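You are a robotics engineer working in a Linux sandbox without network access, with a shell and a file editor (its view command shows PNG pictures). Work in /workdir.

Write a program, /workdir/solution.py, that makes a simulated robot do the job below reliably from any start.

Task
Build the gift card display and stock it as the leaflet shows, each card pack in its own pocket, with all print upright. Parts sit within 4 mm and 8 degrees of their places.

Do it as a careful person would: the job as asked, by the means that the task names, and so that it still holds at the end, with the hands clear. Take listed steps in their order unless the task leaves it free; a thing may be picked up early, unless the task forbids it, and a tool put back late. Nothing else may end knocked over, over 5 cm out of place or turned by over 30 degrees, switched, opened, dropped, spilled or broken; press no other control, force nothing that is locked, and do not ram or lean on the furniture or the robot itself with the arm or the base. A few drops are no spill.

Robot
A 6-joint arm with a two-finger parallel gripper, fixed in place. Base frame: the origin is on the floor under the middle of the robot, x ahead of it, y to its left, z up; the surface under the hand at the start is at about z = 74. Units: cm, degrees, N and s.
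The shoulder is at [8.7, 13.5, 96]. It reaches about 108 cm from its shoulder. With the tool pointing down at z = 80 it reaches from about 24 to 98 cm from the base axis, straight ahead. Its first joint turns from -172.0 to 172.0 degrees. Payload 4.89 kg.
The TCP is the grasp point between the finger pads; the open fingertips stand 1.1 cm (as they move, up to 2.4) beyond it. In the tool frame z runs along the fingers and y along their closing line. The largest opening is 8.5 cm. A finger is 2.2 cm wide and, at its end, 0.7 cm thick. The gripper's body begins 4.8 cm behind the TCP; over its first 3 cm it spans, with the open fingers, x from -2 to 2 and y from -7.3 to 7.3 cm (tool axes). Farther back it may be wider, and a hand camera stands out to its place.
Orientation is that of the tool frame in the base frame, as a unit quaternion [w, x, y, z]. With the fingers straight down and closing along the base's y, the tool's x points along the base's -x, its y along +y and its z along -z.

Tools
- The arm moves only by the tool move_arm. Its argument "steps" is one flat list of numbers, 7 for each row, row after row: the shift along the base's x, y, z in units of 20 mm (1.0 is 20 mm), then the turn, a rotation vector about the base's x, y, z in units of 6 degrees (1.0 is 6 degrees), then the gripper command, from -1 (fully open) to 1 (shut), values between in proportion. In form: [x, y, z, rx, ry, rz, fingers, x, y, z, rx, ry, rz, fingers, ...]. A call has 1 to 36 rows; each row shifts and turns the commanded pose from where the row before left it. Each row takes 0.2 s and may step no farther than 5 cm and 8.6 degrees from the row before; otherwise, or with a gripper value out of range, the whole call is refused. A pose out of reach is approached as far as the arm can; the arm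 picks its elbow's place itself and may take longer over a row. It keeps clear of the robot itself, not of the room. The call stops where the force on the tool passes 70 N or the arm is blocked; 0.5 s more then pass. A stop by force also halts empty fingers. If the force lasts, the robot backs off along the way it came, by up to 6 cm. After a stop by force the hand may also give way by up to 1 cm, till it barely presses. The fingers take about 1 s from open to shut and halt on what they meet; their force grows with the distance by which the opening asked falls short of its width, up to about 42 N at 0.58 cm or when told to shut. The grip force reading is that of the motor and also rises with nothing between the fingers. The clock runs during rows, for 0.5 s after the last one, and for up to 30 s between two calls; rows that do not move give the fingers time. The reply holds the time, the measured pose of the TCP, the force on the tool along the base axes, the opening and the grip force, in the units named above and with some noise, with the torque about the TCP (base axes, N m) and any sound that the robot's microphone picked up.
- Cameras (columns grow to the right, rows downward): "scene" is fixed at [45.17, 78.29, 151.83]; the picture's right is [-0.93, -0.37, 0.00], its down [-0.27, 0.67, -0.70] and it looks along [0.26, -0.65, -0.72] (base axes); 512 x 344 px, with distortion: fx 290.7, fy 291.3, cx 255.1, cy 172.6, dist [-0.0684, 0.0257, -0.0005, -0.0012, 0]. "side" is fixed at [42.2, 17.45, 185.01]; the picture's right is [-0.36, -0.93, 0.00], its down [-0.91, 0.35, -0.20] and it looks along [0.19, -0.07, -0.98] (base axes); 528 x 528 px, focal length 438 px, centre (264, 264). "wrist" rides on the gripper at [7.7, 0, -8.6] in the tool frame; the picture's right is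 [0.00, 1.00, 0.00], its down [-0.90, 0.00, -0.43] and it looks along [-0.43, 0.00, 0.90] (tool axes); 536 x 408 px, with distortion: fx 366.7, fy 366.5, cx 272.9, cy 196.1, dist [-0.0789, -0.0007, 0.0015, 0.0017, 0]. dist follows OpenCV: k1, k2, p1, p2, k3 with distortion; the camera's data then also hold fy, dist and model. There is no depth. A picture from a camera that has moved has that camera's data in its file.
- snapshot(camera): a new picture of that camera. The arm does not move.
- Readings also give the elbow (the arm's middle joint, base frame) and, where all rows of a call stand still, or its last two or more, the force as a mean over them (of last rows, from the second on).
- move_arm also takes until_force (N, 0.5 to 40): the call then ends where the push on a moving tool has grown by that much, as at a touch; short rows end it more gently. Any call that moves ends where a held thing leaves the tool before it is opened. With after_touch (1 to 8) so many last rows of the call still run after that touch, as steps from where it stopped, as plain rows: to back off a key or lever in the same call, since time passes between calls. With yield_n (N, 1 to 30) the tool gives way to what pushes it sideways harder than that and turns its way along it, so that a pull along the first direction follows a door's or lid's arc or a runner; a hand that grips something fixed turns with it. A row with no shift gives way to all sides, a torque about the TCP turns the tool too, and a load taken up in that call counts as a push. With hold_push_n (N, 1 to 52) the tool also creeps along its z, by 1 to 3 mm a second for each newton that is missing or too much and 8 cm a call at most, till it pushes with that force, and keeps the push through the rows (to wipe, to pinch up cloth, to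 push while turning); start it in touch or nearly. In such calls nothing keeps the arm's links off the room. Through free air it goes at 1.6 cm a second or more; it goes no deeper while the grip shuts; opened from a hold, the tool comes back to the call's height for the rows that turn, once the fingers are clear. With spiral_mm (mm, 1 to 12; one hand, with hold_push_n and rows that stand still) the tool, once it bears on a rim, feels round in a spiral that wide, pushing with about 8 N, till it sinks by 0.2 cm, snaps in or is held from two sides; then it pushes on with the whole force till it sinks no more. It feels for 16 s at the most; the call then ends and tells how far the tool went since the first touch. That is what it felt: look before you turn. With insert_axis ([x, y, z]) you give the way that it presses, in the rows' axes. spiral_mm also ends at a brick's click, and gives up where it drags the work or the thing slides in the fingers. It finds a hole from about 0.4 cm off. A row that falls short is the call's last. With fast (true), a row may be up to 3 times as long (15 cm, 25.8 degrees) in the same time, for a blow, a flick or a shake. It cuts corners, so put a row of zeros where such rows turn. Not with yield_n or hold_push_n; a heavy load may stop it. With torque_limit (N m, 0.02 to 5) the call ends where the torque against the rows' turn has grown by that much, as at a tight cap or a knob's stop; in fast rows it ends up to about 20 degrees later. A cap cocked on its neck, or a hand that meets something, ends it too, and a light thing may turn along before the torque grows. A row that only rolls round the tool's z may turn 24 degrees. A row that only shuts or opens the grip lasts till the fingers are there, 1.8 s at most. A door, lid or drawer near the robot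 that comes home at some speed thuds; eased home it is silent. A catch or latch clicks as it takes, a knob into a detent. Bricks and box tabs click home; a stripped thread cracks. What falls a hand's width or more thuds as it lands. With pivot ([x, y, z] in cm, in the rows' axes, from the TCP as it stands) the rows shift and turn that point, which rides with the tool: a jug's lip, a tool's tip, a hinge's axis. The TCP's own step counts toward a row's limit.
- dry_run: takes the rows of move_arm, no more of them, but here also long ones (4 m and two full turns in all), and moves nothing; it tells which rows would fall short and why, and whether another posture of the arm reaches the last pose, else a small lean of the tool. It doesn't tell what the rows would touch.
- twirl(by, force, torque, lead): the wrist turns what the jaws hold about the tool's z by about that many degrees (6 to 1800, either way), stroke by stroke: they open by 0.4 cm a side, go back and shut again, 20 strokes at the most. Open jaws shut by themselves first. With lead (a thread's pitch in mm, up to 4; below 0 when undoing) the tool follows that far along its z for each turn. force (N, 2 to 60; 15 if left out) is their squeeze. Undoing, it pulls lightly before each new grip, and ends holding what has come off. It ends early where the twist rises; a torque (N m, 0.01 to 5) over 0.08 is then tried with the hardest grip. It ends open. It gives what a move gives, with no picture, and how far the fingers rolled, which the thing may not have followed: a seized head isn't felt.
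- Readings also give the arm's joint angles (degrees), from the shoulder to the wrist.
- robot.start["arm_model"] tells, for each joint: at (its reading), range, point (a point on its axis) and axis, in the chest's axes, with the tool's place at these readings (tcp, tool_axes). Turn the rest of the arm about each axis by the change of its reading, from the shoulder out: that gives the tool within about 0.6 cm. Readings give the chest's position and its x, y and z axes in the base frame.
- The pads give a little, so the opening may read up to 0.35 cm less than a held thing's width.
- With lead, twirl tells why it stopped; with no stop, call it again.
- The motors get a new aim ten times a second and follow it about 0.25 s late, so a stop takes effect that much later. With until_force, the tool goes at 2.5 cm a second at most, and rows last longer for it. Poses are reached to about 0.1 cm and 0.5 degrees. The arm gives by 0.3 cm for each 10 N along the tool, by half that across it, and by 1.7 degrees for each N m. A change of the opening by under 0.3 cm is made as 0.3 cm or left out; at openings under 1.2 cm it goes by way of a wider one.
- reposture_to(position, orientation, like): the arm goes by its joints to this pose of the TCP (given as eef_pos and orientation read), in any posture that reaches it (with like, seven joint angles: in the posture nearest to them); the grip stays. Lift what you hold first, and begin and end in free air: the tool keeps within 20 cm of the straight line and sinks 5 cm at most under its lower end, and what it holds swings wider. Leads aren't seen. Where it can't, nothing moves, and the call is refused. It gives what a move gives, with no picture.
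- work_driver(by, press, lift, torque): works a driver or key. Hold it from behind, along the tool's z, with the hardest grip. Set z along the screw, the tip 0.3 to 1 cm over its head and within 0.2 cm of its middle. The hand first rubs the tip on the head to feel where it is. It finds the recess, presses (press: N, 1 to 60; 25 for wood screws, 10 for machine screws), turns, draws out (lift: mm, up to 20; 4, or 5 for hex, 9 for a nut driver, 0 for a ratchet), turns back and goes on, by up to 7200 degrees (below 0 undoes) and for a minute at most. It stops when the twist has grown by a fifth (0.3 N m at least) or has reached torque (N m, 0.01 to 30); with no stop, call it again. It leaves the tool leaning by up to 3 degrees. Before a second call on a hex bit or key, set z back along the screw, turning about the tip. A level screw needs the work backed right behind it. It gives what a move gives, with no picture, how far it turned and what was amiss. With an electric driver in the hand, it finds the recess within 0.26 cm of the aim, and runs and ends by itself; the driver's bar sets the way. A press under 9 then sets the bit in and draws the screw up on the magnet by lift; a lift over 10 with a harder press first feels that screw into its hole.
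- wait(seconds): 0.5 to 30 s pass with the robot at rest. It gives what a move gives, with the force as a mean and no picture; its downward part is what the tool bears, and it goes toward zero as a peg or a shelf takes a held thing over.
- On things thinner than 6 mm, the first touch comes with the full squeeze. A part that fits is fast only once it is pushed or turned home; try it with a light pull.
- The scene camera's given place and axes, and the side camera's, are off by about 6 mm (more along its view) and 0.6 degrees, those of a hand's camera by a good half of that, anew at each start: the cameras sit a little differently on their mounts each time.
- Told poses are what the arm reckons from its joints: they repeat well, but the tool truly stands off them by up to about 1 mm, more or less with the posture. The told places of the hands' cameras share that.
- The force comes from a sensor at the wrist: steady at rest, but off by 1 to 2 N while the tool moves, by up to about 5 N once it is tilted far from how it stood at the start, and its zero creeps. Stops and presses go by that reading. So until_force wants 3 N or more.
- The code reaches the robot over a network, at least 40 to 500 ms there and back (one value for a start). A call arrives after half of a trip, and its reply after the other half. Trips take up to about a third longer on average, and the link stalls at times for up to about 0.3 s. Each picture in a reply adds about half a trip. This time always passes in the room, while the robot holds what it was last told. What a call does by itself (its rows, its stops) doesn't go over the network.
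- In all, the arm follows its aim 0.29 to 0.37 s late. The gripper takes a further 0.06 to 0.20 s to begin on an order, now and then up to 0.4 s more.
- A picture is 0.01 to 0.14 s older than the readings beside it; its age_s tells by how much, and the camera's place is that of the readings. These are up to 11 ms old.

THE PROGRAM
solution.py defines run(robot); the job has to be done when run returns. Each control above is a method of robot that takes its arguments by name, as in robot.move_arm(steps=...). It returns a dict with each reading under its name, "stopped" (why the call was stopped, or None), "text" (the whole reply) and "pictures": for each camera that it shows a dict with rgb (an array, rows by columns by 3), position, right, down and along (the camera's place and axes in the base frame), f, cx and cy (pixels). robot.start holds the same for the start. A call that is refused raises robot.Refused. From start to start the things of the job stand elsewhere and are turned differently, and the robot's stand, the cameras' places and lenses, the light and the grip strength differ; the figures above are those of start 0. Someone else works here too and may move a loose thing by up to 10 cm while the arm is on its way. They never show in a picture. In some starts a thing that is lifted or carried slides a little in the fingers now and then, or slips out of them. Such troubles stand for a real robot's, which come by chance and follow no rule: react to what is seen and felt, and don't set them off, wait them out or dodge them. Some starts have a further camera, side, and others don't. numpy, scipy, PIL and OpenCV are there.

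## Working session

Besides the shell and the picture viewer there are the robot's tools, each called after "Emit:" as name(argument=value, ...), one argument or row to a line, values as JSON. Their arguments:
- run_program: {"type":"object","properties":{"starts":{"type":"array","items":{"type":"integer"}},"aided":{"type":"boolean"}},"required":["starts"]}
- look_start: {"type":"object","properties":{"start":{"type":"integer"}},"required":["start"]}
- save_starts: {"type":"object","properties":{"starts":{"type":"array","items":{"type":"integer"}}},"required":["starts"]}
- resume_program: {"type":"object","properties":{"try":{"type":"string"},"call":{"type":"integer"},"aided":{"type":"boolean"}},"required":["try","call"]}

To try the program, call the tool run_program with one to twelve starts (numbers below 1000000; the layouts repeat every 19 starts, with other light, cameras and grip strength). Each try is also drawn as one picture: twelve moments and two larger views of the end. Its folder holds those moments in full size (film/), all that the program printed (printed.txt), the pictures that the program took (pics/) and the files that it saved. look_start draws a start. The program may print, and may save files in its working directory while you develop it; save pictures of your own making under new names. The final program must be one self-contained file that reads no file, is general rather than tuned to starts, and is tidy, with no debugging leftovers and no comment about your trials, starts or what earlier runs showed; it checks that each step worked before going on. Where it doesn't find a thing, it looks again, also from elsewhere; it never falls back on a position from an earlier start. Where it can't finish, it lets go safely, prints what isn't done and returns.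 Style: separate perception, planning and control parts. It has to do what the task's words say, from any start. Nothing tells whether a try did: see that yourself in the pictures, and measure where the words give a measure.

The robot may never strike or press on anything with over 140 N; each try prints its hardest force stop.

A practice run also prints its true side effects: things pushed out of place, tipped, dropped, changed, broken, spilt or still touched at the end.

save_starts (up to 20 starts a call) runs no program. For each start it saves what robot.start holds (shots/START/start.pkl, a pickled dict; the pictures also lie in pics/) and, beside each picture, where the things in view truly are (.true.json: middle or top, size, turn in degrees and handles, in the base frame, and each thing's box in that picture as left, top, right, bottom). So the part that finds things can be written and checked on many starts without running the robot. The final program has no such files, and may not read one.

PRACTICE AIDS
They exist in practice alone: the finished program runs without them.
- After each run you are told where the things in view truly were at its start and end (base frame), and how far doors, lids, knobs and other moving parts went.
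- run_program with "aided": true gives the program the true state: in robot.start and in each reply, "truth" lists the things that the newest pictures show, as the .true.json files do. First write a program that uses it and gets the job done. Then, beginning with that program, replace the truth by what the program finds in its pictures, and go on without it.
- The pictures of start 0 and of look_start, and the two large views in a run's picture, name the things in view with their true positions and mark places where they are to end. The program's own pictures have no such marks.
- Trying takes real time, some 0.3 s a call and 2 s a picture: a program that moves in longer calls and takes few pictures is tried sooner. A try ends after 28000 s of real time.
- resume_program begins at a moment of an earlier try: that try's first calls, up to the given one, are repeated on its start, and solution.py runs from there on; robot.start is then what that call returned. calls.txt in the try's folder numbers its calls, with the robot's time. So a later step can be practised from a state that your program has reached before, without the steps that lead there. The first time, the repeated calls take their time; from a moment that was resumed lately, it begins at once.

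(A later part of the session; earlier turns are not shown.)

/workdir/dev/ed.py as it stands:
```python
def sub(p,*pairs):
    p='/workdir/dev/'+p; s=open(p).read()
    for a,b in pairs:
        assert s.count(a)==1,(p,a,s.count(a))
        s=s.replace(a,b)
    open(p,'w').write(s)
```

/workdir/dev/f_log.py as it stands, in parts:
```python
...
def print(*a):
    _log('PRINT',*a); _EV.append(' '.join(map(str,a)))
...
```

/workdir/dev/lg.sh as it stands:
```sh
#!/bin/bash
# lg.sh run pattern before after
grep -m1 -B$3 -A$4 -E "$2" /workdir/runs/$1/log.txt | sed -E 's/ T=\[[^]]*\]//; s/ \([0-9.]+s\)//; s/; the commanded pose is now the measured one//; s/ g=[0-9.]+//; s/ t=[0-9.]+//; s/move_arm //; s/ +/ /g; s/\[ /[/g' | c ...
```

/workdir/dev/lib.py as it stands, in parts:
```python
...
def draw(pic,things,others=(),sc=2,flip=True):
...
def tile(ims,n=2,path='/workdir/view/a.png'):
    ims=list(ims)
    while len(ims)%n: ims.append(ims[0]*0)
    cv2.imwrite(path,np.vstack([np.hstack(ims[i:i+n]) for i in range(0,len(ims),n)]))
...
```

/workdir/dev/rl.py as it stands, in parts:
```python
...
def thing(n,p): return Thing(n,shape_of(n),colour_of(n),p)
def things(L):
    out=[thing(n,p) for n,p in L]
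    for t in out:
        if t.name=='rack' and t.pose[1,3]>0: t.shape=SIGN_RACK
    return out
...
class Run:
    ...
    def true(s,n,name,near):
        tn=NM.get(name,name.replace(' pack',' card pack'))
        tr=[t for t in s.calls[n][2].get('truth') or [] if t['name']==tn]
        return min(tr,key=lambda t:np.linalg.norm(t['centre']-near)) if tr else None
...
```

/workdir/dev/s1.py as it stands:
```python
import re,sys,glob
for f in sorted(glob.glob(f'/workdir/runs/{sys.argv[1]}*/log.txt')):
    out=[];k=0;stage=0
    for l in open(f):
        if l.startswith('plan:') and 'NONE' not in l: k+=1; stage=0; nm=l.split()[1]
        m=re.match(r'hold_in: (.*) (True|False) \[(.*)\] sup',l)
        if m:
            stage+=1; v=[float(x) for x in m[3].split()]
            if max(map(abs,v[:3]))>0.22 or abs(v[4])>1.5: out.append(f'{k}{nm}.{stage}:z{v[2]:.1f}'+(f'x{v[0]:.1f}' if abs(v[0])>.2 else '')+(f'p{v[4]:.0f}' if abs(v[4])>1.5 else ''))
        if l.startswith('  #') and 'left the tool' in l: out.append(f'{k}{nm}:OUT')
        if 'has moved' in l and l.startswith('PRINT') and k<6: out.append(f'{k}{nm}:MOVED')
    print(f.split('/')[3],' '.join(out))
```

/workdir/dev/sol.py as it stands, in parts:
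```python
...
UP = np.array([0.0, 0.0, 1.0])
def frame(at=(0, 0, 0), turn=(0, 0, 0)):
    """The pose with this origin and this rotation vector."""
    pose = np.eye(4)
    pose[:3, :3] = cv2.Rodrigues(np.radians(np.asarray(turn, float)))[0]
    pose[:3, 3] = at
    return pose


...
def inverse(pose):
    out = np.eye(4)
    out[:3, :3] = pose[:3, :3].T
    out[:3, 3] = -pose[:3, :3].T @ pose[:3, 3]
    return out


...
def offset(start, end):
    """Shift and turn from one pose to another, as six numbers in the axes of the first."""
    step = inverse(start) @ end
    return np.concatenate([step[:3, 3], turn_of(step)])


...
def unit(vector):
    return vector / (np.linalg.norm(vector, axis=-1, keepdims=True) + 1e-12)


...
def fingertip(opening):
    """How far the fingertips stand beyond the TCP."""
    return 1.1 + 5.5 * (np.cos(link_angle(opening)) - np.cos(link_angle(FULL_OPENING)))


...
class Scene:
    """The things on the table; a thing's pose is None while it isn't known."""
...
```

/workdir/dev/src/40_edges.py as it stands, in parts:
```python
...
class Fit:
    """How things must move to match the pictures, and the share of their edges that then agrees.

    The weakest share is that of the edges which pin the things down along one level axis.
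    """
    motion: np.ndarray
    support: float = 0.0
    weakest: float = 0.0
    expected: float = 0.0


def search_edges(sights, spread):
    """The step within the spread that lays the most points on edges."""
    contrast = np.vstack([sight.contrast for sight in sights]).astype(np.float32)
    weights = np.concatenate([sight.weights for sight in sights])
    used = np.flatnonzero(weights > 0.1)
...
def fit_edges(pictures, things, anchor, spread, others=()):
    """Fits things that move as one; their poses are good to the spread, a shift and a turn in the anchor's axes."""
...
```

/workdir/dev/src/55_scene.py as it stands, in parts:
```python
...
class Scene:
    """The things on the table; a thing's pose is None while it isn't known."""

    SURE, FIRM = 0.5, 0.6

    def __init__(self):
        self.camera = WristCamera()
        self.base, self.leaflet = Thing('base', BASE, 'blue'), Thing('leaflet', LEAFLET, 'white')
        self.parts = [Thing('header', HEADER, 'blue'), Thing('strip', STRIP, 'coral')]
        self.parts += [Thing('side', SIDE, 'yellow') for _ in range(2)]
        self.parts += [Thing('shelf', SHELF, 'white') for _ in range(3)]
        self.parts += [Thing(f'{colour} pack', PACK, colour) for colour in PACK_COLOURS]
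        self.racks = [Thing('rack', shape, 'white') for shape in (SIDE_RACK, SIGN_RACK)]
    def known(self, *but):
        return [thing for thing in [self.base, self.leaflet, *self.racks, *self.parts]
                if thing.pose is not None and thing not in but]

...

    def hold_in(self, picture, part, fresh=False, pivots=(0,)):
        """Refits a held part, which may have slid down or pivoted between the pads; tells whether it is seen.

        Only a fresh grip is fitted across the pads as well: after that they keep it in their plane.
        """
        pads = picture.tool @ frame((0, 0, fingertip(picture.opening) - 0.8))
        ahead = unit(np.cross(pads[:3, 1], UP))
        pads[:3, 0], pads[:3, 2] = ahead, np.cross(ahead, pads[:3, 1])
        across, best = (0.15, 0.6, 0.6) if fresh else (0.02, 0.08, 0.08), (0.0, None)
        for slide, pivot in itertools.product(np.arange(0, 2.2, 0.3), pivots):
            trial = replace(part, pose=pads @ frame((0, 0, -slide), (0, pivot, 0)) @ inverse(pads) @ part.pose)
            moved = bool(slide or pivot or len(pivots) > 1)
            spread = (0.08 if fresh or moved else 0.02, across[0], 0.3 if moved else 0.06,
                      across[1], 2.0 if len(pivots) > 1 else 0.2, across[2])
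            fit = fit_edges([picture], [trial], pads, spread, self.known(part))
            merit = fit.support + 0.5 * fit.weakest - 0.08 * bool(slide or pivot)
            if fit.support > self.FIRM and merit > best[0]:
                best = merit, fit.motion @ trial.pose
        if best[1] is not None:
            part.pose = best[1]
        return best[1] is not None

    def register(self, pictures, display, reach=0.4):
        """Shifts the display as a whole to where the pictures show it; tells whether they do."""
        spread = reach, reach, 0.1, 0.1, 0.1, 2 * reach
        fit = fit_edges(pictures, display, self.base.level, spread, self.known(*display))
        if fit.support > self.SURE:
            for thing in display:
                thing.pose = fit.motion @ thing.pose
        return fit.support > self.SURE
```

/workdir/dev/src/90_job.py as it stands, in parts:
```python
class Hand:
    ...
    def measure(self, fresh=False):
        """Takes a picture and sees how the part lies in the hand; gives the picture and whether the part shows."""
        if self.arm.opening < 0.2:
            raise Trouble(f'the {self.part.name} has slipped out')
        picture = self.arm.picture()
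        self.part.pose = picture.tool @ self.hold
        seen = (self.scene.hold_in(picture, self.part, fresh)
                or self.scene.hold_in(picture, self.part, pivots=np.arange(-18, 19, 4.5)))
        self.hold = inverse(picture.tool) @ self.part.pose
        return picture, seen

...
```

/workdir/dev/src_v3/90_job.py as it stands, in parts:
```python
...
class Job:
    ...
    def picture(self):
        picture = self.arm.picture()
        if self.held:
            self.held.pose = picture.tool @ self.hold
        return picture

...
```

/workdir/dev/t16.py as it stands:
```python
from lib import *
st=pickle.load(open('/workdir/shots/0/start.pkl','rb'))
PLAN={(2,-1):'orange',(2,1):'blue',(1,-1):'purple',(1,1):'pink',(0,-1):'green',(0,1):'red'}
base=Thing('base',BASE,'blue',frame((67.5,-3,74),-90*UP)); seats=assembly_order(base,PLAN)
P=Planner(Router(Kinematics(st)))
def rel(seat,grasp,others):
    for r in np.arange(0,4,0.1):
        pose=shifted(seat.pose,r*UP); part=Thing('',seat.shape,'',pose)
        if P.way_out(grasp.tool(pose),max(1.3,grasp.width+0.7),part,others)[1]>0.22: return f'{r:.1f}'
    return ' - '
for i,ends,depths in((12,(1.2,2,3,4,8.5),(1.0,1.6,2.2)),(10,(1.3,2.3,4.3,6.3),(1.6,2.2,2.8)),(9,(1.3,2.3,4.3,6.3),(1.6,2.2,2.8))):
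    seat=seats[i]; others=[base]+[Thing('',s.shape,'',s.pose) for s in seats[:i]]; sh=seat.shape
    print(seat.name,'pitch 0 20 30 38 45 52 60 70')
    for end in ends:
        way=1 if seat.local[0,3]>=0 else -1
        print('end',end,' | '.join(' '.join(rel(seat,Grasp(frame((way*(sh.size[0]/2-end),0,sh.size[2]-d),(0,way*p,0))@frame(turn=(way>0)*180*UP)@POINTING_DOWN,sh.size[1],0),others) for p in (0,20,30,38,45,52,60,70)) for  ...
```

View /workdir/start0/pics/000_scene.png

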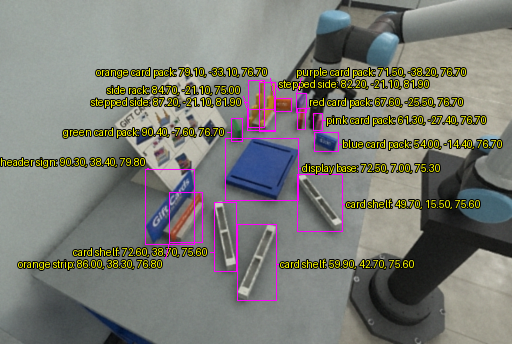

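```bash
cd /workdir/dev && OMP_NUM_THREADS=1 python t16.py; ls /workdir/runs | tail -12; ls /workdir/runs/011_start43; cat t14.py t15.py t17.py
```

```text
strip pitch 0 20 30 38 45 52 60 70
end 1.2 1.6 2.0 2.0 1.8 1.7 0.9 1.3 1.9 | 2.2 2.6 2.6 2.4 2.3 1.5 1.9 2.5 | 2.8 3.2 3.2 3.0 2.9 2.1 2.5 3.1
end 2 1.6 2.3 2.4 2.5 2.6 2.4 1.7 2.5 | 2.2 2.9 3.0 3.1 3.2 3.0 2.3 3.1 | 2.8 3.5 3.6 3.7 3.8 3.6 2.9 3.7
end 3 1.6 2.3 2.8 3.3 3.6 3.6 3.9 3.9 | 2.2 2.9 3.4 3.9  -   -   -   -  | 2.8 3.5  -   -   -   -   -   - 
end 4 1.6 2.3 2.8 3.3 3.8  -   -   -  | 2.2 2.9 3.4 3.9  -   -   -   -  | 2.8 3.5  -   -   -   -   -   - 
end 8.5 1.6 2.3 2.8 3.3 3.8  -   -   -  | 2.2 2.9 3.4 3.9  -   -   -   -  | 2.8 3.5  -   -   -   -   -   - 
red pack pitch 0 20 30 38 45 52 60 70
end 1.3 0.7 0.9 0.8 0.1 0.4 0.6 0.8 1.2 | 1.3 1.5 1.4 0.8 1.0 1.2 1.4 1.8 | 1.9 2.1 2.0 1.4 1.6 1.8 2.0 2.4
end 2.3 0.7 1.2 1.3 1.3 1.3 0.2 0.7 1.4 | 1.3 1.8 1.9 1.9 1.9 0.8 1.3 2.0 | 1.9 2.4 2.5 2.5 2.5 1.4 1.9 2.6
end 4.3 0.7 1.4 1.9 2.5 3.0 3.4 3.9  -  | 1.3 2.0 2.5 3.1 3.6  -   -   -  | 1.9 2.6 3.1 3.7  -   -   -   - 
end 6.3 0.7 1.4 1.9 2.5 3.0 3.5  -   -  | 1.3 2.0 2.5 3.1 3.6  -   -   -  | 1.9 2.6 3.1 3.7  -   -   -   - 
green pack pitch 0 20 30 38 45 52 60 70
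end 1.3 0.7 0.9 0.8 0.1 0.4 0.6 0.8 1.2 | 1.3 1.5 1.4 0.8 1.0 1.2 1.4 1.8 | 1.9 2.1 2.0 1.4 1.6 1.8 2.0 2.4
end 2.3 0.7 1.2 1.3 1.3 1.3 0.2 0.7 1.4 | 1.3 1.8 1.9 1.9 1.9 0.8 1.3 2.0 | 1.9 2.4 2.5 2.5 2.5 1.4 1.9 2.6
end 4.3 0.7 1.4 1.9 2.5 3.0 3.4 3.9  -  | 1.3 2.0 2.5 3.1 3.6  -   -   -  | 1.9 2.6 3.1 3.7  -   -   -   - 
end 6.3 0.7 1.4 1.9 2.5 3.0 3.5  -   -  | 1.3 2.0 2.5 3.1 3.6  -   -   -  | 1.9 2.6 3.1 3.7  -   -   -   - 
010_start50
010_start51
011_start40
011_start43
011_start44
011_start46
011_start47
011_start48
011_start50
011_start52
011_start53
011_start54
calls.txt
film
film.png
log.txt
pics
printed.txt
rec.pkl
solution.py
from lib import *
for s,cam,pics,T in surveys():
    if s>27: break
    sc=Scene(); sc.camera=cam; sc.sketch(pics[:9]); calibrate(cam,pics,sc.base)
    for t in [sc.leaflet,*sc.parts]: sc.find(t,pics)
    o=[]
    for t in sc.parts:
        if t.pose is None: o.append(t.name+' NONE'); continue
        if t.shape in(HEADER,STRIP,PACK):
            i=sc.face_print(t,pics); o.append(f"{t.name[:2]}{'' if t.pose[2,2]>0 and (t.shape is PACK or t.pose[0,1]>0) else '!!'} "+','.join(str(int(100*v)) for v in i))
    print(s,' '.join(o),flush=True)
# Monte Carlo: can the planner bring a fallen part to its seat?
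from lib import *
import time,sys
rng=np.random.default_rng(int(sys.argv[2]) if len(sys.argv)>2 else 0)
want=sys.argv[1]
PLAN={(2,-1):'orange',(2,1):'blue',(1,-1):'purple',(1,1):'pink',(0,-1):'green',(0,1):'red'}
stats=Counter()
import os
if not os.path.exists('truths.pkl'): pickle.dump([(n,[(t.name,t.pose) for t in T]) for n,c,P,T in surveys()],open('truths.pkl','wb'))
st=pickle.load(open('/workdir/shots/0/start.pkl','rb'))
for s,T in pickle.load(open('truths.pkl','rb')):
    T=[Thing(n,SH.get(n,PACK),'',p) for n,p in T]
    base=[t for t in T if t.shape is BASE]
    if not base or len(T)<15: print(s,'incomplete',len(T)); continue
    for t in T:
        if t.shape is PACK: t.colour=t.name.split()[0]
        if t.shape in(HEADER,STRIP) and t.pose[0,1]<0: t.pose=t.pose@HALF_TURN
    P=Planner(Router(Kinematics(st))); seats=assembly_order(base[0],PLAN); done=[]; out=[]
    for seat in seats:
        part=min([t for t in T if seat.takes(t) and t not in done],key=lambda t:np.linalg.norm(t.middle-P.kinematics.origin))
        if want in seat.name:
            others=[t for t in T if t is not part]; home=part.pose
            for _ in range(200):
                tilt=[(90,0,0),(-90,0,0)][rng.integers(2)]; side=-np.sign(tilt[0])
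                d={PACK:rng.uniform(2,7),SHELF:rng.uniform(2,13)}.get(part.shape,rng.uniform(6,16))
                pose=part.level@frame((rng.normal(0,1.5),side*d,TABLE_HEIGHT-part.middle[2]),rng.normal(0,18)*UP)@part.shape.rest(tilt)
                if clearance(skin_spheres(part.shape,pose),others)>0: break
            part.pose=pose; t0=time.time(); steps=[]
            for k in range(4):
                tr=P.plan([part],seat,T)
                if tr is None: steps.append(f'NONE r{np.linalg.norm((part.middle-P.kinematics.origin)[:2]):.0f} c{clearance(skin_spheres(part.shape,part.pose),others):.1f}'); break
                steps.append(f'{angle_between(tr.pick.grasp.tool(part.pose)[:3,2],-UP):.0f}'+(f'r{tr.pick.roll}' if tr.pick.roll else ''))
                part.pose=tr.seat.pose@tr.turn
                if tr.seat is seat: break
            stats['NONE' in steps[-1]]+=1; out.append('>'.join(steps))
        part.pose=seat.pose; seat.part=part; done.append(part)
    print(s,' | '.join(out),f'{time.time()-t0:.0f}s',flush=True)
print(stats)
# replays the in-hand fits of a batch of runs against the truth
from rl import *
tot=Counter(); errs={}
for d in sorted(glob.glob(f'/workdir/runs/{sys.argv[1]}*'))[int(sys.argv[2])::2]:
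    R=Run(os.path.basename(d)); out=[]; last=None; seen=set()
    sc=Scene(); sc.camera=R.cam
    for n,kind,name,pose,oth,ce,mo,was in R.fits:
        if kind=='refit' and name!='shelf' or kind in('at','find'): last=None
        if kind!='hold' or n in seen: continue
        seen.add(n)
        if len(sys.argv)>3 and sys.argv[3] not in name: continue
        fresh=R.calls[n-2][0]=='move_arm' and len(R.calls[n-2][1]['steps'])==14 and R.calls[n-2][1]['steps'][6]==1 and 'until_force' not in R.calls[n-2][1]
        pic=R.pic(n); th=thing(name,was if fresh else pic.tool@hold); O=things(oth); sc.known=lambda *b:O
        ok=sc.hold_in(pic,th,fresh) or sc.hold_in(pic,th,pivots=np.arange(-18,19,4.5))
        hold=inverse(pic.tool)@th.pose; t=R.true(n,name,th.middle)
        if t is None: continue
        e=(t['centre']-th.middle)@th.pose[:3,:3]; errs.setdefault(name.split()[-1],[]).append(e)
        if not ok or abs(e[2])>0.42 or np.abs(e[:2]).max()>0.32: out.append(f"{n}{'' if ok else '?'}{name[:5]}{np.round(e,1)}".replace(' ',','))
    print(d[-7:],len(out),*out[:6],flush=True)
for k,v in errs.items(): print(k,len(v),np.mean(v,0),np.std(v,0))
```

```bash
cd /workdir/dev && grep -E "PRINT|^plan:|route" /workdir/runs/011_start40/log.txt | cut -c1-170; ./lg.sh 011_start40 "route: NONE" 14 6; python s1.py 01
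```

```text
plan: side -> left side tilt 0 tips [-1.65  0.   -7.9   0.    0.    0.  ] roll 0 open 2.8 back 4.0 lift 2.2 (0.1s)
plan: side -> right side tilt 0 tips [-1.65  0.   -7.9   0.    0.    0.  ] roll -6 open 3.0 back 4.0 lift 2.2 (1.4s)
plan: shelf -> shelf 1 tilt 0 tips [  -0.     0.    -1.2   -0.    -0.  -180. ] roll 0 open 4.6 back 3.0 lift 1.3 (0.1s)
plan: shelf -> shelf 2 tilt 0 tips [-0.   0.  -1.2  0.   0.   0. ] roll 0 open 4.6 back 3.0 lift 1.3 (0.1s)
plan: shelf -> shelf 3 tilt 0 tips [  -0.     0.    -1.2   -0.    -0.  -180. ] roll 0 open 4.6 back 3.0 lift 1.3 (0.1s)
plan: orange pack -> orange pack tilt 0 tips [-0.   0.  -3.8  0.   0.   0. ] roll 0 open 3.6 back 2.5 lift 1.3 (0.1s)
plan: blue pack -> blue pack tilt 0 tips [-0.   0.  -3.8  0.   0.   0. ] roll 0 open 3.6 back 2.5 lift 1.3 (0.1s)
plan: purple pack -> purple pack tilt 0 tips [  -0.     0.    -3.8   -0.    -0.  -180. ] roll 0 open 3.6 back 2.5 lift 1.3 (0.6s)
PRINT Looking again, as the arm stopped on its way: stopped in row 5: the held thing left the tool; the commanded pose is now the measured one.
plan: purple pack -> purple pack tilt 0 tips [  -0.     0.    -3.8   -0.    -0.  -180. ] roll 0 open 3.6 back 2.5 lift 1.3 (0.6s)
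plan: pink pack -> pink pack tilt 0 tips [-0.   0.  -3.8  0.   0.   0. ] roll 0 open 3.6 back 2.5 lift 1.3 (0.8s)
plan: green pack -> green pack tilt 0 tips [  -0.     0.    -3.8   -0.    -0.  -180. ] roll 0 open 3.6 back 2.5 lift 1.3 (0.5s)
plan: red pack -> red pack tilt 0 tips [  -0.     0.    -3.8   -0.    -0.  -180. ] roll 0 open 3.6 back 2.5 lift 1.3 (0.7s)
route: NONE (1.0s)
PRINT Looking again, as there is no way to the red pack.
plan: red pack -> red pack tilt 0 tips [  -0.     0.    -3.8   -0.    -0.  -180. ] roll 0 open 3.6 back 2.5 lift 1.3 (0.6s)
route: NONE (1.0s)
PRINT Looking again, as there is no way to the red pack.
plan: red pack -> red pack tilt 0 tips [  -0.     0.    -3.8   -0.    -0.  -180. ] roll 0 open 3.6 back 2.5 lift 1.3 (0.6s)
route: NONE (1.0s)
PRINT Looking again, as there is no way to the red pack.
plan: red pack -> red pack tilt 0 tips [  -0.     0.    -3.8   -0.    -0.  -180. ] roll 0 open 3.6 back 2.5 lift 1.3 (0.7s)
plan: header -> header tilt 30 tips [  -6.7     0.     -7.22  -46.59    0.   -173.87] roll 0 open 2.4 back 5.5 lift 2.3 (0.3s)
plan: strip -> slot of the strip tilt 15 tips [  -2.5     0.     -3.41  -23.49    0.   -178.46] roll 0 open 2.4 back 2.5 lift 2.2 (2.3s)
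plan: NONE (0.7s)
PRINT Looking again, as no grasp is found for the strip.
plan: NONE (0.6s)
PRINT Looking again, as no grasp is found for the strip.
plan: NONE (0.7s)
PRINT Looking again, as no grasp is found for the strip.
PRINT Not done: strip.
 #316 18r p=[93.35, 16.24, 89.77] F=[0.0, -0.1, 0.0] w=8.52 
 #317 snap 98
refit: red pack True [-0.04 -0.01 -0.02 -0. -0.01 0.25] sup 0.93 weak 0.91 of 49 n1
 #318 2r p=[93.35, 16.24, 89.78] F=[0.0, -0.4, 0.0] w=3.63 
 #319 7r p=[93.31, 16.24, 82.77] F=[-0.3, 0.5, 0.5] w=3.63 
 #320 snap 99
refit: red pack True [-0.05 0. -0.03 -0. -0.01 0.01] sup 0.92 weak 0.93 of 50 n1
 #321 6r 8 p=[93.4, 16.38, 80.28] F=[-0.3, 0.0, 0.0] w=3.63 
 #322 2r p=[93.39, 16.38, 80.28] F=[-0.1, 0.0, 0.1] w=1.59 
 #323 6r p=[93.38, 16.39, 81.55] F=[-0.1, -0.6, -1.9] w=1.59 
 #324 snap 100
hold_in: red pack True [-0.02 -0.03 -0.01 0. 0.02 -0. ] sup 0.91 weak 0.86 of 40 n8
take: hold [0.02 0.03 -6.31 -0.4 0. 180. ]
plan_drop: hover 2.5 rel 0.7 open 2.3 back 2.5
route: NONE
put TROUBLE there is no way to the red pack
PRINT Looking again, as there is no way to the red pack.
plan_drop: hover 1.0 rel 0.0 open 3.2 back 2.5
 #325 4r p=[93.41, 16.4, 83.49] F=[-0.3, -0.3, -1.4] w=1.59 
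 #326 snap 101
hold_in: red pack True [-0. -0. 0. -0.01 0.02 -0.02] sup 0.92 weak 0.86 of 40 n8Traceback (most recent call last):
  File "/workdir/dev/s1.py", line 10, in <module>
    if l.startswith('  #') and 'left the tool' in l: out.append(f'{k}{nm}:OUT')
                                                                      ^^
NameError: name 'nm' is not defined. Did you mean: 'm'?
```

```bash
cd /workdir/dev && sed -i 's/out=\[\];k=0;stage=0/out=[];k=0;stage=0;nm=""/' s1.py && python s1.py 011; grep -h "^register:" /workdir/runs/011*/log.txt | sed -E 's/.*sup ([0-9.]+) weak ([0-9.]+) of ([0-9]+).*/\1 \2 \3/' | sort -n | awk 'NR<12 || NR%60==0'; grep -h "^refit:" /workdir/runs/011*/log.txt | sed -E 's/refit: (.*) (True|False).*sup ([0-9.]+) weak ([0-9.]+) of ([0-9]+).*/\3 \4 \5 \1 \2/' | sort -n | awk 'NR<14 || NR%60==0';  grep -h "^find_at:" /workdir/runs/011*/log.txt | sed -E 's/find_at: == ([a-z ]*) .*sup ([0-9.]+) weak ([0-9.]+) of ([0-9]+).*/\2 \3 \4 \1/' | sort -n | awk 'NR<14 || NR%30==0'; cat t5.py
```

```text
011_start40 1side.2:z-0.7 3shelf.3:z-0.3 8purple:OUT 17strip.3:z-0.2x0.3p-4
011_start43 1side.2:z-0.6 2side.1:z-1.8 2side.2:z-0.4 3shelf.2:z-0.2 5shelf.2:z-0.4 12header.11:z-0.2x0.5p-3
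011_start44 5shelf.1:z-0.8 10green.4:z-0.6 12header.3:z-0.8 13strip.3:z-0.2x-0.2p3
011_start46 11red.3:z-0.8 12header.4:z-0.3
011_start47 3shelf.1:z-0.9 4shelf.1:z-0.3
011_start48 3shelf:MOVED 5shelf.2:z-0.3 6shelf.1:z-1.0
011_start50 7blue.2:z-0.6 8purple.1:z-1.0
011_start52 1side.8:z0.4x-1.1p8 4shelf:OUT 7orange:OUT 12pink.2:z-0.5 15header.2:z-0.9
011_start53 
011_start54 
0.58 0.44 220
0.58 0.56 413
0.58 0.58 249
0.59 0.57 261
0.61 0.50 257
0.61 0.56 456
0.61 0.57 365
0.61 0.57 387
0.62 0.51 565
0.63 0.49 523
0.63 0.55 543
0.70 0.67 453
0.75 0.73 334
0.79 0.75 626
0.82 0.81 473
0.85 0.82 616
0.87 0.85 280
0.89 0.88 613
0.91 0.94 25
0.93 0.92 47
0.19 0.10 86 shelf False
0.54 0.27 40 shelf False
0.56 0.28 39 shelf False
0.62 0.28 42 shelf False
0.63 0.27 39 shelf False
0.64 0.28 39 shelf False
0.64 0.37 38 shelf False
0.64 0.38 40 shelf False
0.65 0.29 39 shelf False
0.65 0.36 44 shelf False
0.66 0.29 41 shelf False
0.67 0.68 53 shelf True
0.69 0.66 44 shelf True
0.82 0.63 48 green pack True
0.86 0.71 27 shelf True
0.88 0.91 48 strip True
0.90 0.92 49 pink pack True
0.92 0.79 141 side True
0.93 0.86 57 header True
0.94 0.96 40 shelf True
0.74 0.64 24 header 
0.78 0.63 42 green pack 
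0.79 0.65 42 green pack 
0.79 0.70 42 green pack 
0.80 0.65 42 green pack 
0.81 0.68 42 green pack 
0.81 0.68 42 orange pack 
0.82 0.70 42 purple pack 
0.82 0.72 42 green pack 
0.82 0.74 135 side 
0.83 0.69 135 side 
0.83 0.73 42 green pack 
0.83 0.75 135 side 
0.85 0.75 155 side 
0.88 0.83 42 red pack 
0.93 0.93 42 blue pack 
0.98 0.99 100 shelf 
from lib import *
import time
NM={'side':'stepped side','shelf':'card shelf','strip':'orange strip','header':'header sign','base':'display base','leaflet':'leaflet'}
for n,cam,P,T in surveys():
    if len(sys.argv)>1 and str(n) not in sys.argv[1:]: continue
    t0=time.time(); line=f'{n}: '; sc=Scene(); sc.camera=cam
    sc.sketch(P[:9]); line+=str(calibrate(cam,P[9:],sc.base))+f' {offset(np.eye(4),cam.error).round(2)} base {offset([t for t in T if t.shape is BASE][0].pose,sc.base.pose)[[0,1,2,5]].round(2)}'
    for th in [sc.leaflet]+sc.parts:
        if not sc.find(th,P): line+=f'[{th.name} NONE]'; continue
        e=err(th.pose,T,NM.get(th.name,th.colour+' card pack'),th.shape)
        if e is not None and (np.abs(e[:2]).max()>.45 or abs(e[5])>1.5): line+=f'[{th.name} {e[[0,1,5]].round(1)}]'
    pl=sc.read_plan(P)
    print(line,pl and ''.join(c[:2] for c in pl.values()),round(time.time()-t0,1),flush=True)
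```

```bash
cd /workdir/dev && ./lg.sh 011_start43 "^plan: header" 0 95 | grep -v -E "snap|register" | cut -c1-150 | tail -62
```

```text
 #338 2r p=[75.93, 28.42, 84.53] F=[-0.3, 0.4, -0.2] w=0.4 
 #339 7r p=[75.9, 28.39, 86.82] F=[0.0, 0.1, -1.4] w=0.4 
hold_in: header True [-0.04 -0.01 0. -0. 0.02 -0.01] sup 0.90 weak 0.88 of 24 n8
take: hold [5.26 0.01 -10.03 0.15 -0. 179.99]
plan_drop: hover 3.8 rel 0.0 open 1.3 back 4.0
 #341 24r p=[70.09, -3.26, 102.17] F=[-0.1, 0.1, -0.9] w=0.4 
hold_in: header True [-0. -0.01 -0. 0.01 -0. -0.01] sup 0.64 weak 0.11 of 25 n8
measure: part-seat [-0.01 -0.13 6.02 0.05 0.12 0.41]
plan_drop: hover 3.8 rel 0.0 open 1.3 back 4.0
 #343 8r 8 p=[70.15, -3.31, 100.21] F=[0.1, 0.1, -0.7] w=0.4 
hold_in: header True [0. -0. 0. 0. -0. 0.01] sup 0.65 weak 0.11 of 25 n8
measure: part-seat [-0.02 -0.04 3.99 0.04 0.09 -0.01]
 #345 1r 8 p=[70.16, -3.32, 100.0] F=[0.1, -0.2, -0.7] w=0.4 
 #346 1r 8 p=[70.1, -3.4, 99.98] F=[0.3, 0.0, -0.6] w=0.4 
 #347 14r 15 p=[70.12, -3.42, 97.22] F=[-0.5, 0.8, 0.5] w=0.4 stopped in row 14: the force on the tool changed by as much as was asked; the commanded 
hold_in: header True [0. -0. 0. 0. -0. 0.] sup 0.60 weak 0.11 of 25 n8
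measure: part-seat [0.06 -0.08 0.9 0.08 -0.35 0.17]
 #349 10r p=[70.09, -3.38, 101.18] F=[0.2, 0.1, -1.4] w=0.4 
hold_in: header True [-0. 0. 0. -0. -0.01 0.01] sup 0.62 weak 0.11 of 25 n8
measure: part-seat [0.13 -0.18 4.96 -0.32 -0.06 -0. ]
plan_drop: hover 3.8 rel 0.0 open 1.3 back 4.0
 #351 2r 8 p=[70.24, -3.22, 100.2] F=[-0.2, -0.1, -1.0] w=0.4 
 #352 1r 8 p=[70.16, -3.29, 100.22] F=[0.1, -0.1, -1.0] w=0.4 
hold_in: header True [-0. -0. 0. 0. -0.01 0.01] sup 0.63 weak 0.11 of 25 n8
measure: part-seat [0.06 -0.09 4.01 -0.31 -0.04 -0.03]
 #354 1r 8 p=[70.22, -3.21, 99.99] F=[-0.1, -0.1, -0.9] w=0.4 
 #355 14r 15 p=[70.19, -3.21, 97.19] F=[-0.4, 0.4, 0.6] w=0.4 stopped in row 14: the force on the tool changed by as much as was asked; the commanded 
hold_in: header True [0. -0. 0. 0. -0. 0.] sup 0.62 weak 0.11 of 24 n8
measure: part-seat [-0.01 -0.05 1.05 -0.38 -0.13 0.07]
 #357 10r p=[70.24, -3.27, 101.02] F=[0.3, 0.4, -1.4] w=0.4 
hold_in: header True [-0. 0. 0. 0. -0. 0.] sup 0.61 weak 0.11 of 24 n8
measure: part-seat [0.04 -0.02 4.84 -0.29 0.03 -0.07]
plan_drop: hover 3.8 rel 0.0 open 1.3 back 4.0
 #359 2r 8 p=[70.17, -3.17, 100.21] F=[0.1, 0.2, -1.1] w=0.4 
 #360 1r 8 p=[70.24, -3.27, 100.16] F=[-0.2, 0.1, -1.0] w=0.4 
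 #361 1r 8 p=[70.18, -3.19, 100.15] F=[0.4, -0.2, -0.8] w=0.4 
hold_in: header True [-0. -0. 0. 0. -0.01 0.01] sup 0.63 weak 0.11 of 24 n8
measure: part-seat [-0.03 -0.09 3.95 -0.31 0.05 -0.04]
 #363 1r 8 p=[70.31, -3.32, 99.99] F=[-0.4, 0.1, -1.3] w=0.4 
 #364 1r 8 p=[70.37, -3.24, 100.0] F=[0.2, 0.1, -1.2] w=0.4 
 #365 14r 15 p=[70.27, -3.24, 97.23] F=[-1.3, 0.1, 0.9] w=0.4 stopped in row 14: the force on the tool changed by as much as was asked; the commanded 
hold_in: header False [0. 0. 0. 0. 0. 0.] sup 0.59 weak 0.11 of 24 n8
hold_in: header True [0.45 0. -0.24 -0.02 -3. -0.01] sup 0.86 weak 0.90 of 35 n72
measure: part-seat [0.44 -0.05 0.79 -0.68 -3.06 0.07]
 #367 11r p=[70.37, -3.23, 101.84] F=[-0.3, 0.4, -1.2] w=0.4 
hold_in: header True [0.01 0. -0. 0.01 -0.03 -0.01] sup 0.87 weak 0.90 of 35 n8
measure: part-seat [0.5 0.1 5.39 -0.27 -3.09 -0.15]
plan_drop: hover 3.8 rel 0.0 open 1.3 back 4.0
 #369 7r 8 p=[70.19, -3.33, 100.15] F=[0.1, 0.3, -1.4] w=0.4 
 #370 1r 8 p=[70.13, -3.29, 100.14] F=[0.1, 0.6, -1.2] w=0.4 
hold_in: header True [-0. 0. 0.01 0.01 0.02 0. ] sup 0.90 weak 0.94 of 35 n8
measure: part-seat [-0.06 -0.08 3.97 0.12 0.16 -0.19]
 #372 1r 8 p=[69.91, -3.36, 99.92] F=[0.2, 0.1, -0.9] w=0.4 
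 #373 1r 8 p=[70.01, -3.43, 99.99] F=[-0.2, 0.3, -1.1] w=0.4 
 #374 1r 8 p=[69.92, -3.34, 99.97] F=[0.2, 0.1, -1.8] w=0.4 
 #375 1r 8 p=[69.92, -3.34, 99.96] F=[0.0, 0.2, -1.2] w=0.4 
 #376 1r 8 p=[70.0, -3.43, 99.93] F=[-0.3, 0.4, -1.3] w=0.4 
 #377 14r 15 p=[70.07, -3.46, 96.27] F=[-0.4, 0.4, 4.7] w=0.4 
hold_in: header True [0.01 -0. -0.01 0.01 -0.05 0.01] sup 0.88 weak 0.92 of 35 n8
measure: part-seat [0.11 -0.11 0.18 0.18 0.33 0. ]
 #379 2r p=[70.08, -3.46, 96.27] F=[0.2, 0.3, -0.1] w=1.27 
 #380 9r 12 p=[69.97, -3.66, 100.02] F=[0.6, 0.4, -1.2] w=1.27 
```

```bash
cd /workdir/dev && ./lg.sh 011_start52 "^plan: side" 0 75 | grep -v -E "snap|register" | cut -c1-150 | tail -46
```

```text
hold_in: side True [-0. 0.04 0.01 0.18 0.01 -0.01] sup 0.88 weak 0.68 of 75 n8
take: hold [-1.64 0.04 -10.34 0.18 -0.16 -0.01]
plan_drop: hover 2.4 rel 0.0 open 1.5 back 4.5
 #36 32r p=[69.98, 7.05, 89.77] F=[0.2, 0.0, -0.5] w=0.79 
hold_in: side True [-0.01 -0.01 0.03 -0.01 0.02 0.02] sup 0.93 weak 0.86 of 75 n8
measure: part-seat [0.13 -0.01 4.63 -0.14 -0.27 0.09]
plan_drop: hover 2.4 rel 0.0 open 1.5 back 4.5
 #38 8r 8 p=[69.86, 7.02, 87.72] F=[0.4, 0.0, -0.6] w=0.79 
hold_in: side True [-0.01 -0. 0.01 -0.01 0.02 0.01] sup 0.93 weak 0.86 of 74 n8
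measure: part-seat [-0.06 -0.01 2.59 0.13 0.16 0.06]
 #40 1r 8 p=[69.87, 7.02, 87.49] F=[-0.1, 0.0, -0.6] w=0.79 
 #41 9r 15 p=[70.3, 7.02, 86.15] F=[0.1, 0.0, -1.1] w=0.79 stopped in row 9: the force on the tool changed by as much as was asked; the commanded pose
hold_in: side True [-0. -0. 0. 0. 0.01 0. ] sup 0.67 weak 0.33 of 76 n8
measure: part-seat [0.5 -0.04 1.03 0.17 -0.6 0.05]
 #43 8r p=[70.31, 6.99, 88.63] F=[0.0, 0.1, -0.7] w=0.79 
hold_in: side True [-0. -0. 0. 0.01 -0.01 -0. ] sup 0.70 weak 0.37 of 75 n8
measure: part-seat [0.54 -0.02 3.46 0.18 -0.63 0.04]
plan_drop: hover 2.4 rel 0.0 open 1.5 back 4.5
 #45 6r 8 p=[69.88, 7.02, 87.74] F=[0.0, -0.2, -0.6] w=0.79 
hold_in: side True [-0. 0. 0. 0.01 0. -0. ] sup 0.70 weak 0.37 of 75 n8
measure: part-seat [-0.06 -0.01 2.65 0.07 0.07 0.06]
 #47 1r 8 p=[69.95, 7.13, 87.51] F=[-0.1, 0.1, -0.3] w=0.79 
 #48 1r 8 p=[69.95, 6.97, 87.5] F=[0.2, 0.0, -0.4] w=0.79 
 #49 1r 8 p=[69.95, 6.97, 87.47] F=[0.3, 0.0, -0.3] w=0.79 
 #50 1r 8 p=[69.93, 7.12, 87.47] F=[0.2, -0.1, -0.4] w=0.79 
 #51 1r 8 p=[69.97, 6.97, 87.52] F=[-0.1, 0.4, -0.7] w=0.79 
 #52 9r 15 p=[70.02, 7.01, 85.75] F=[-0.2, 0.2, 1.4] w=0.79 stopped in row 9: the force on the tool changed by as much as was asked; the commanded pos
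hold_in: side False [0. 0. 0. 0. 0. 0.] sup 0.56 weak 0.38 of 73 n8
hold_in: side True [-1.08 0. 0.44 -0. 7.64 -0.03] sup 0.91 weak 0.74 of 80 n72
measure: part-seat [-0.95 -0.03 1.07 -0. 7.45 0.07]
 #54 9r p=[69.96, 6.96, 89.17] F=[0.3, 0.1, -0.9] w=0.79 
hold_in: side True [0.01 0.01 -0.01 0.03 -0.04 -0.03] sup 0.90 weak 0.72 of 81 n8
measure: part-seat [-0.98 -0.04 4.46 0.04 7.42 -0.03]
plan_drop: hover 2.4 rel 0.0 open 1.5 back 4.5
 #56 7r 8 p=[69.68, 7.01, 87.52] F=[0.1, 0.0, -0.6] w=0.79 
 #57 3r 8 p=[69.6, 7.04, 87.62] F=[0.4, -0.3, -0.6] w=0.79 
 #58 1r 8 p=[69.7, 6.96, 87.58] F=[0.7, -0.4, -0.4] w=0.79 
hold_in: side True [0.01 0. -0. 0.01 -0.04 -0.01] sup 0.93 weak 0.83 of 81 n8
measure: part-seat [0.02 -0.02 2.62 0.27 0.09 0. ]
 #60 1r 8 p=[69.66, 7.13, 87.34] F=[0.5, -0.2, -0.5] w=0.79 
 #61 9r 15 p=[69.68, 7.1, 85.03] F=[-1.1, -0.7, 4.7] w=0.79 
hold_in: side True [-0. -0.02 0.01 -0.03 0.01 0.03] sup 0.84 weak 0.83 of 80 n8
measure: part-seat [0.03 0.08 0.08 0.14 -0.09 -0.02]
 #63 2r p=[69.66, 7.11, 85.03] F=[0.2, -0.6, 0.1] w=1.44 
 #64 10r 12 p=[69.02, 7.12, 89.3] F=[0.3, -0.1, -0.6] w=1.44 
put: ok
```

```bash
cd /workdir/dev && cat > /tmp/e1.py <<'EOF'
from ed import sub
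s=open('/workdir/dev/src/55_scene.py').read()
a=s.index("    def hold_in("); b=s.index("    def register(")
new='''    def hold_in(self, picture, part, fresh=False):
        """Refits a held part, which may have slid down or pivoted between the pads; tells whether it is seen.

        Only a fresh grip is fitted across the pads as well: after that they keep it in their plane.
        """
        pads = picture.tool @ frame((0, 0, fingertip(picture.opening) - 0.8))
        ahead = unit(np.cross(pads[:3, 1], UP))
        pads[:3, 0], pads[:3, 2] = ahead, np.cross(ahead, pads[:3, 1])
        across, lean = (0.15, 0.6) if fresh else (0.02, 0.08)
        still = 0.08 if fresh else 0.02, across, 0.06, lean, 0.2, lean
        slid, pivoted = (0.08, across, 0.3, lean, 0.2, lean), (0.08, across, 0.3, lean, 2.0, lean)
        slides, best = np.arange(0, 2.2, 0.3), (0.0, None)
        for cases in ([(slide, 0, slid if slide else still) for slide in slides],
                      itertools.product(slides, np.arange(-16, 17, 4), [pivoted])):
            for slide, pivot, spread in cases if best[0] < self.BEYOND_DOUBT else ():
                trial = replace(part, pose=pads @ frame((0, 0, -slide), (0, pivot, 0)) @ inverse(pads) @ part.pose)
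                fit = fit_edges([picture], [trial], pads, spread, self.known(part))
                merit = fit.merit - {still: 0, slid: 0.08, pivoted: 0.14}[spread]
                if fit.support > self.FIRM and merit > best[0]:
                    best = merit, fit.motion @ trial.pose
        if best[1] is not None:
            part.pose = best[1]
        return best[1] is not None

'''
s=s[:a]+new+s[b:]
s=s.replace("    SURE, FIRM = 0.5, 0.6\n","    SURE, FIRM, BEYOND_DOUBT = 0.5, 0.6, 1.15\n")
open('/workdir/dev/src/55_scene.py','w').write(s)
sub('src/40_edges.py',("""    expected: float = 0.0

""","""    expected: float = 0.0

    @property
    def merit(self):
        return self.support + 0.5 * self.weakest

"""))
sub('src/90_job.py',("""        seen = (self.scene.hold_in(picture, self.part, fresh)
                or self.scene.hold_in(picture, self.part, pivots=np.arange(-18, 19, 4.5)))
""","""        seen = self.scene.hold_in(picture, self.part, fresh)
"""))
sub('t17.py',("ok=sc.hold_in(pic,th,fresh) or sc.hold_in(pic,th,pivots=np.arange(-18,19,4.5))","ok=sc.hold_in(pic,th,fresh)"))
EOF
PYTHONPATH=. python /tmp/e1.py && python -c "import lib" && (OMP_NUM_THREADS=1 python t17.py 011 0 > /tmp/o0 2>&1 & OMP_NUM_THREADS=1 python t17.py 011 1 > /tmp/o1 2>&1; wait; cat /tmp/o0 /tmp/o1)
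```

```text
start40 0
start44 5 348heade[-0.1,-0.,,,0.6] 352heade[-0.,,-0.1,,0.6] 370strip[-0.1,-0.1,,0.7] 372strip[-0.1,-0.1,,0.7] 375strip[-0.1,-0.1,,0.7]
start47 0
start50 0
start53 0
side 52 [ 0.007  0.003 -0.114] [0.049 0.036 0.063]
shelf 60 [-0.012 -0.016 -0.153] [0.059 0.065 0.057]
pack 142 [ 0.008  0.007 -0.03 ] [0.084 0.06  0.083]
header 20 [ 0.014 -0.001  0.056] [0.081 0.073 0.205]
strip 24 [-0.036 -0.02  -0.029] [0.066 0.058 0.296]
start43 0
start46 1 330heade[-0.,,-0.,,,0.4]
start48 0
start52 3 402heade[-0.1,,0.1,,0.8] 404heade[-0.2,-0.,,,1.2] 407heade[-0.2,-0.1,,1.2]
start54 0
side 58 [ 0.012 -0.017 -0.102] [0.05  0.077 0.057]
shelf 61 [-0.001 -0.012 -0.152] [0.077 0.068 0.05 ]
pack 125 [ 0.001  0.022 -0.021] [0.078 0.073 0.07 ]
header 29 [0.011 0.036 0.055] [0.071 0.047 0.377]
strip 24 [ 0.011  0.063 -0.051] [0.048 0.063 0.06 ]
```

```bash
cd /workdir/dev && cat > t18.py <<'EOF'
# lists the best hypotheses of one in-hand fit
from rl import *
ims=[]
for a in sys.argv[1:]:
    r,n=a.split(':'); n=int(n); R=Run(r)
    fit=[f for f in R.fits if f[0]==n and f[1]=='hold'][0]; name,oth,was=fit[2],fit[4],fit[7]
    first=[f for f in R.fits if f[0]<n and f[1]=='hold' and f[2]==name]
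    pic=R.pic(n); th=thing(name,was); O=things(oth); sc=Scene(); sc.known=lambda *b:O
    L=[]; fe=sol.fit_edges
    def rec(p,t,*k):
        f=fe(p,t,*k); L.append((f.merit,f.support,f.weakest,f.expected,offset(was,f.motion@t[0].pose),f.motion@t[0].pose)); return f
    sol.fit_edges=rec; sc.hold_in(pic,th); sol.fit_edges=fe
    t=R.true(n,name,th.middle); print(a,name,'true-was',(t['centre']-thing(name,was).middle)@was[:3,:3])
    for l in [L[0]]+sorted(L,key=lambda l:-l[0])[:4]: print('  ',np.round(l[:4],2),l[4].round(2))
    ims+=[draw(pic,[thing(name,was)],O,1.5),draw(pic,[th],O,1.5)]
tile(ims)
EOF
OMP_NUM_THREADS=1 python t18.py 011_start44:348 011_start44:370 011_start52:402
```

```text
011_start44:348 header true-was [-0.05  -0.043 -0.109]
   [ 1.14  0.76  0.76 28.78] [-0.    0.   -0.    0.01  0.    0.01]
   [ 1.26  0.83  0.85 28.08] [ 0.03  0.01 -0.75 -0.    0.11  0.  ]
   [ 1.25  0.82  0.85 27.19] [ 0.02  0.   -0.56  0.01  0.1   0.01]
   [ 1.23  0.81  0.83 26.83] [ 0.05  0.01 -1.   -0.    0.1   0.  ]
   [ 1.23  0.81  0.83 27.78] [ 0.01  0.   -0.3   0.01  0.06  0.01]
011_start44:370 strip true-was [-0.18  -0.153 -0.298]
   [ 0.59  0.54  0.1  34.65] [ 0.   -0.01 -0.   -0.    0.   -0.  ]
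   [ 1.11  0.74  0.74 34.95] [-0.23 -0.   -0.18  0.01  3.2  -0.02]
   [ 1.11  0.74  0.74 34.62] [-0.24 -0.01 -0.22 -0.    3.33 -0.02]
   [ 1.11  0.74  0.73 35.57] [-0.22 -0.01 -0.33 -0.01  3.25 -0.02]
   [ 1.1   0.73  0.73 38.09] [-0.22  0.01 -1.18  0.01  3.69 -0.02]
011_start52:402 header true-was [-0.091  0.073  0.12 ]
   [ 0.95  0.68  0.54 35.24] [-0.   -0.01 -0.   -0.   -0.    0.  ]
   [ 1.35  0.89  0.92 38.58] [-0.05  0.02 -0.81  0.01  0.76  0.01]
   [ 1.33  0.88  0.9  40.5 ] [-0.03  0.02 -1.04  0.02  0.83  0.  ]
   [ 1.31  0.86  0.89 37.24] [-0.06  0.01 -0.6   0.01  0.67  0.  ]
   [ 1.31  0.86  0.88 41.5 ] [-0.2   0.02 -0.77  0.01  1.41  0.01]
```

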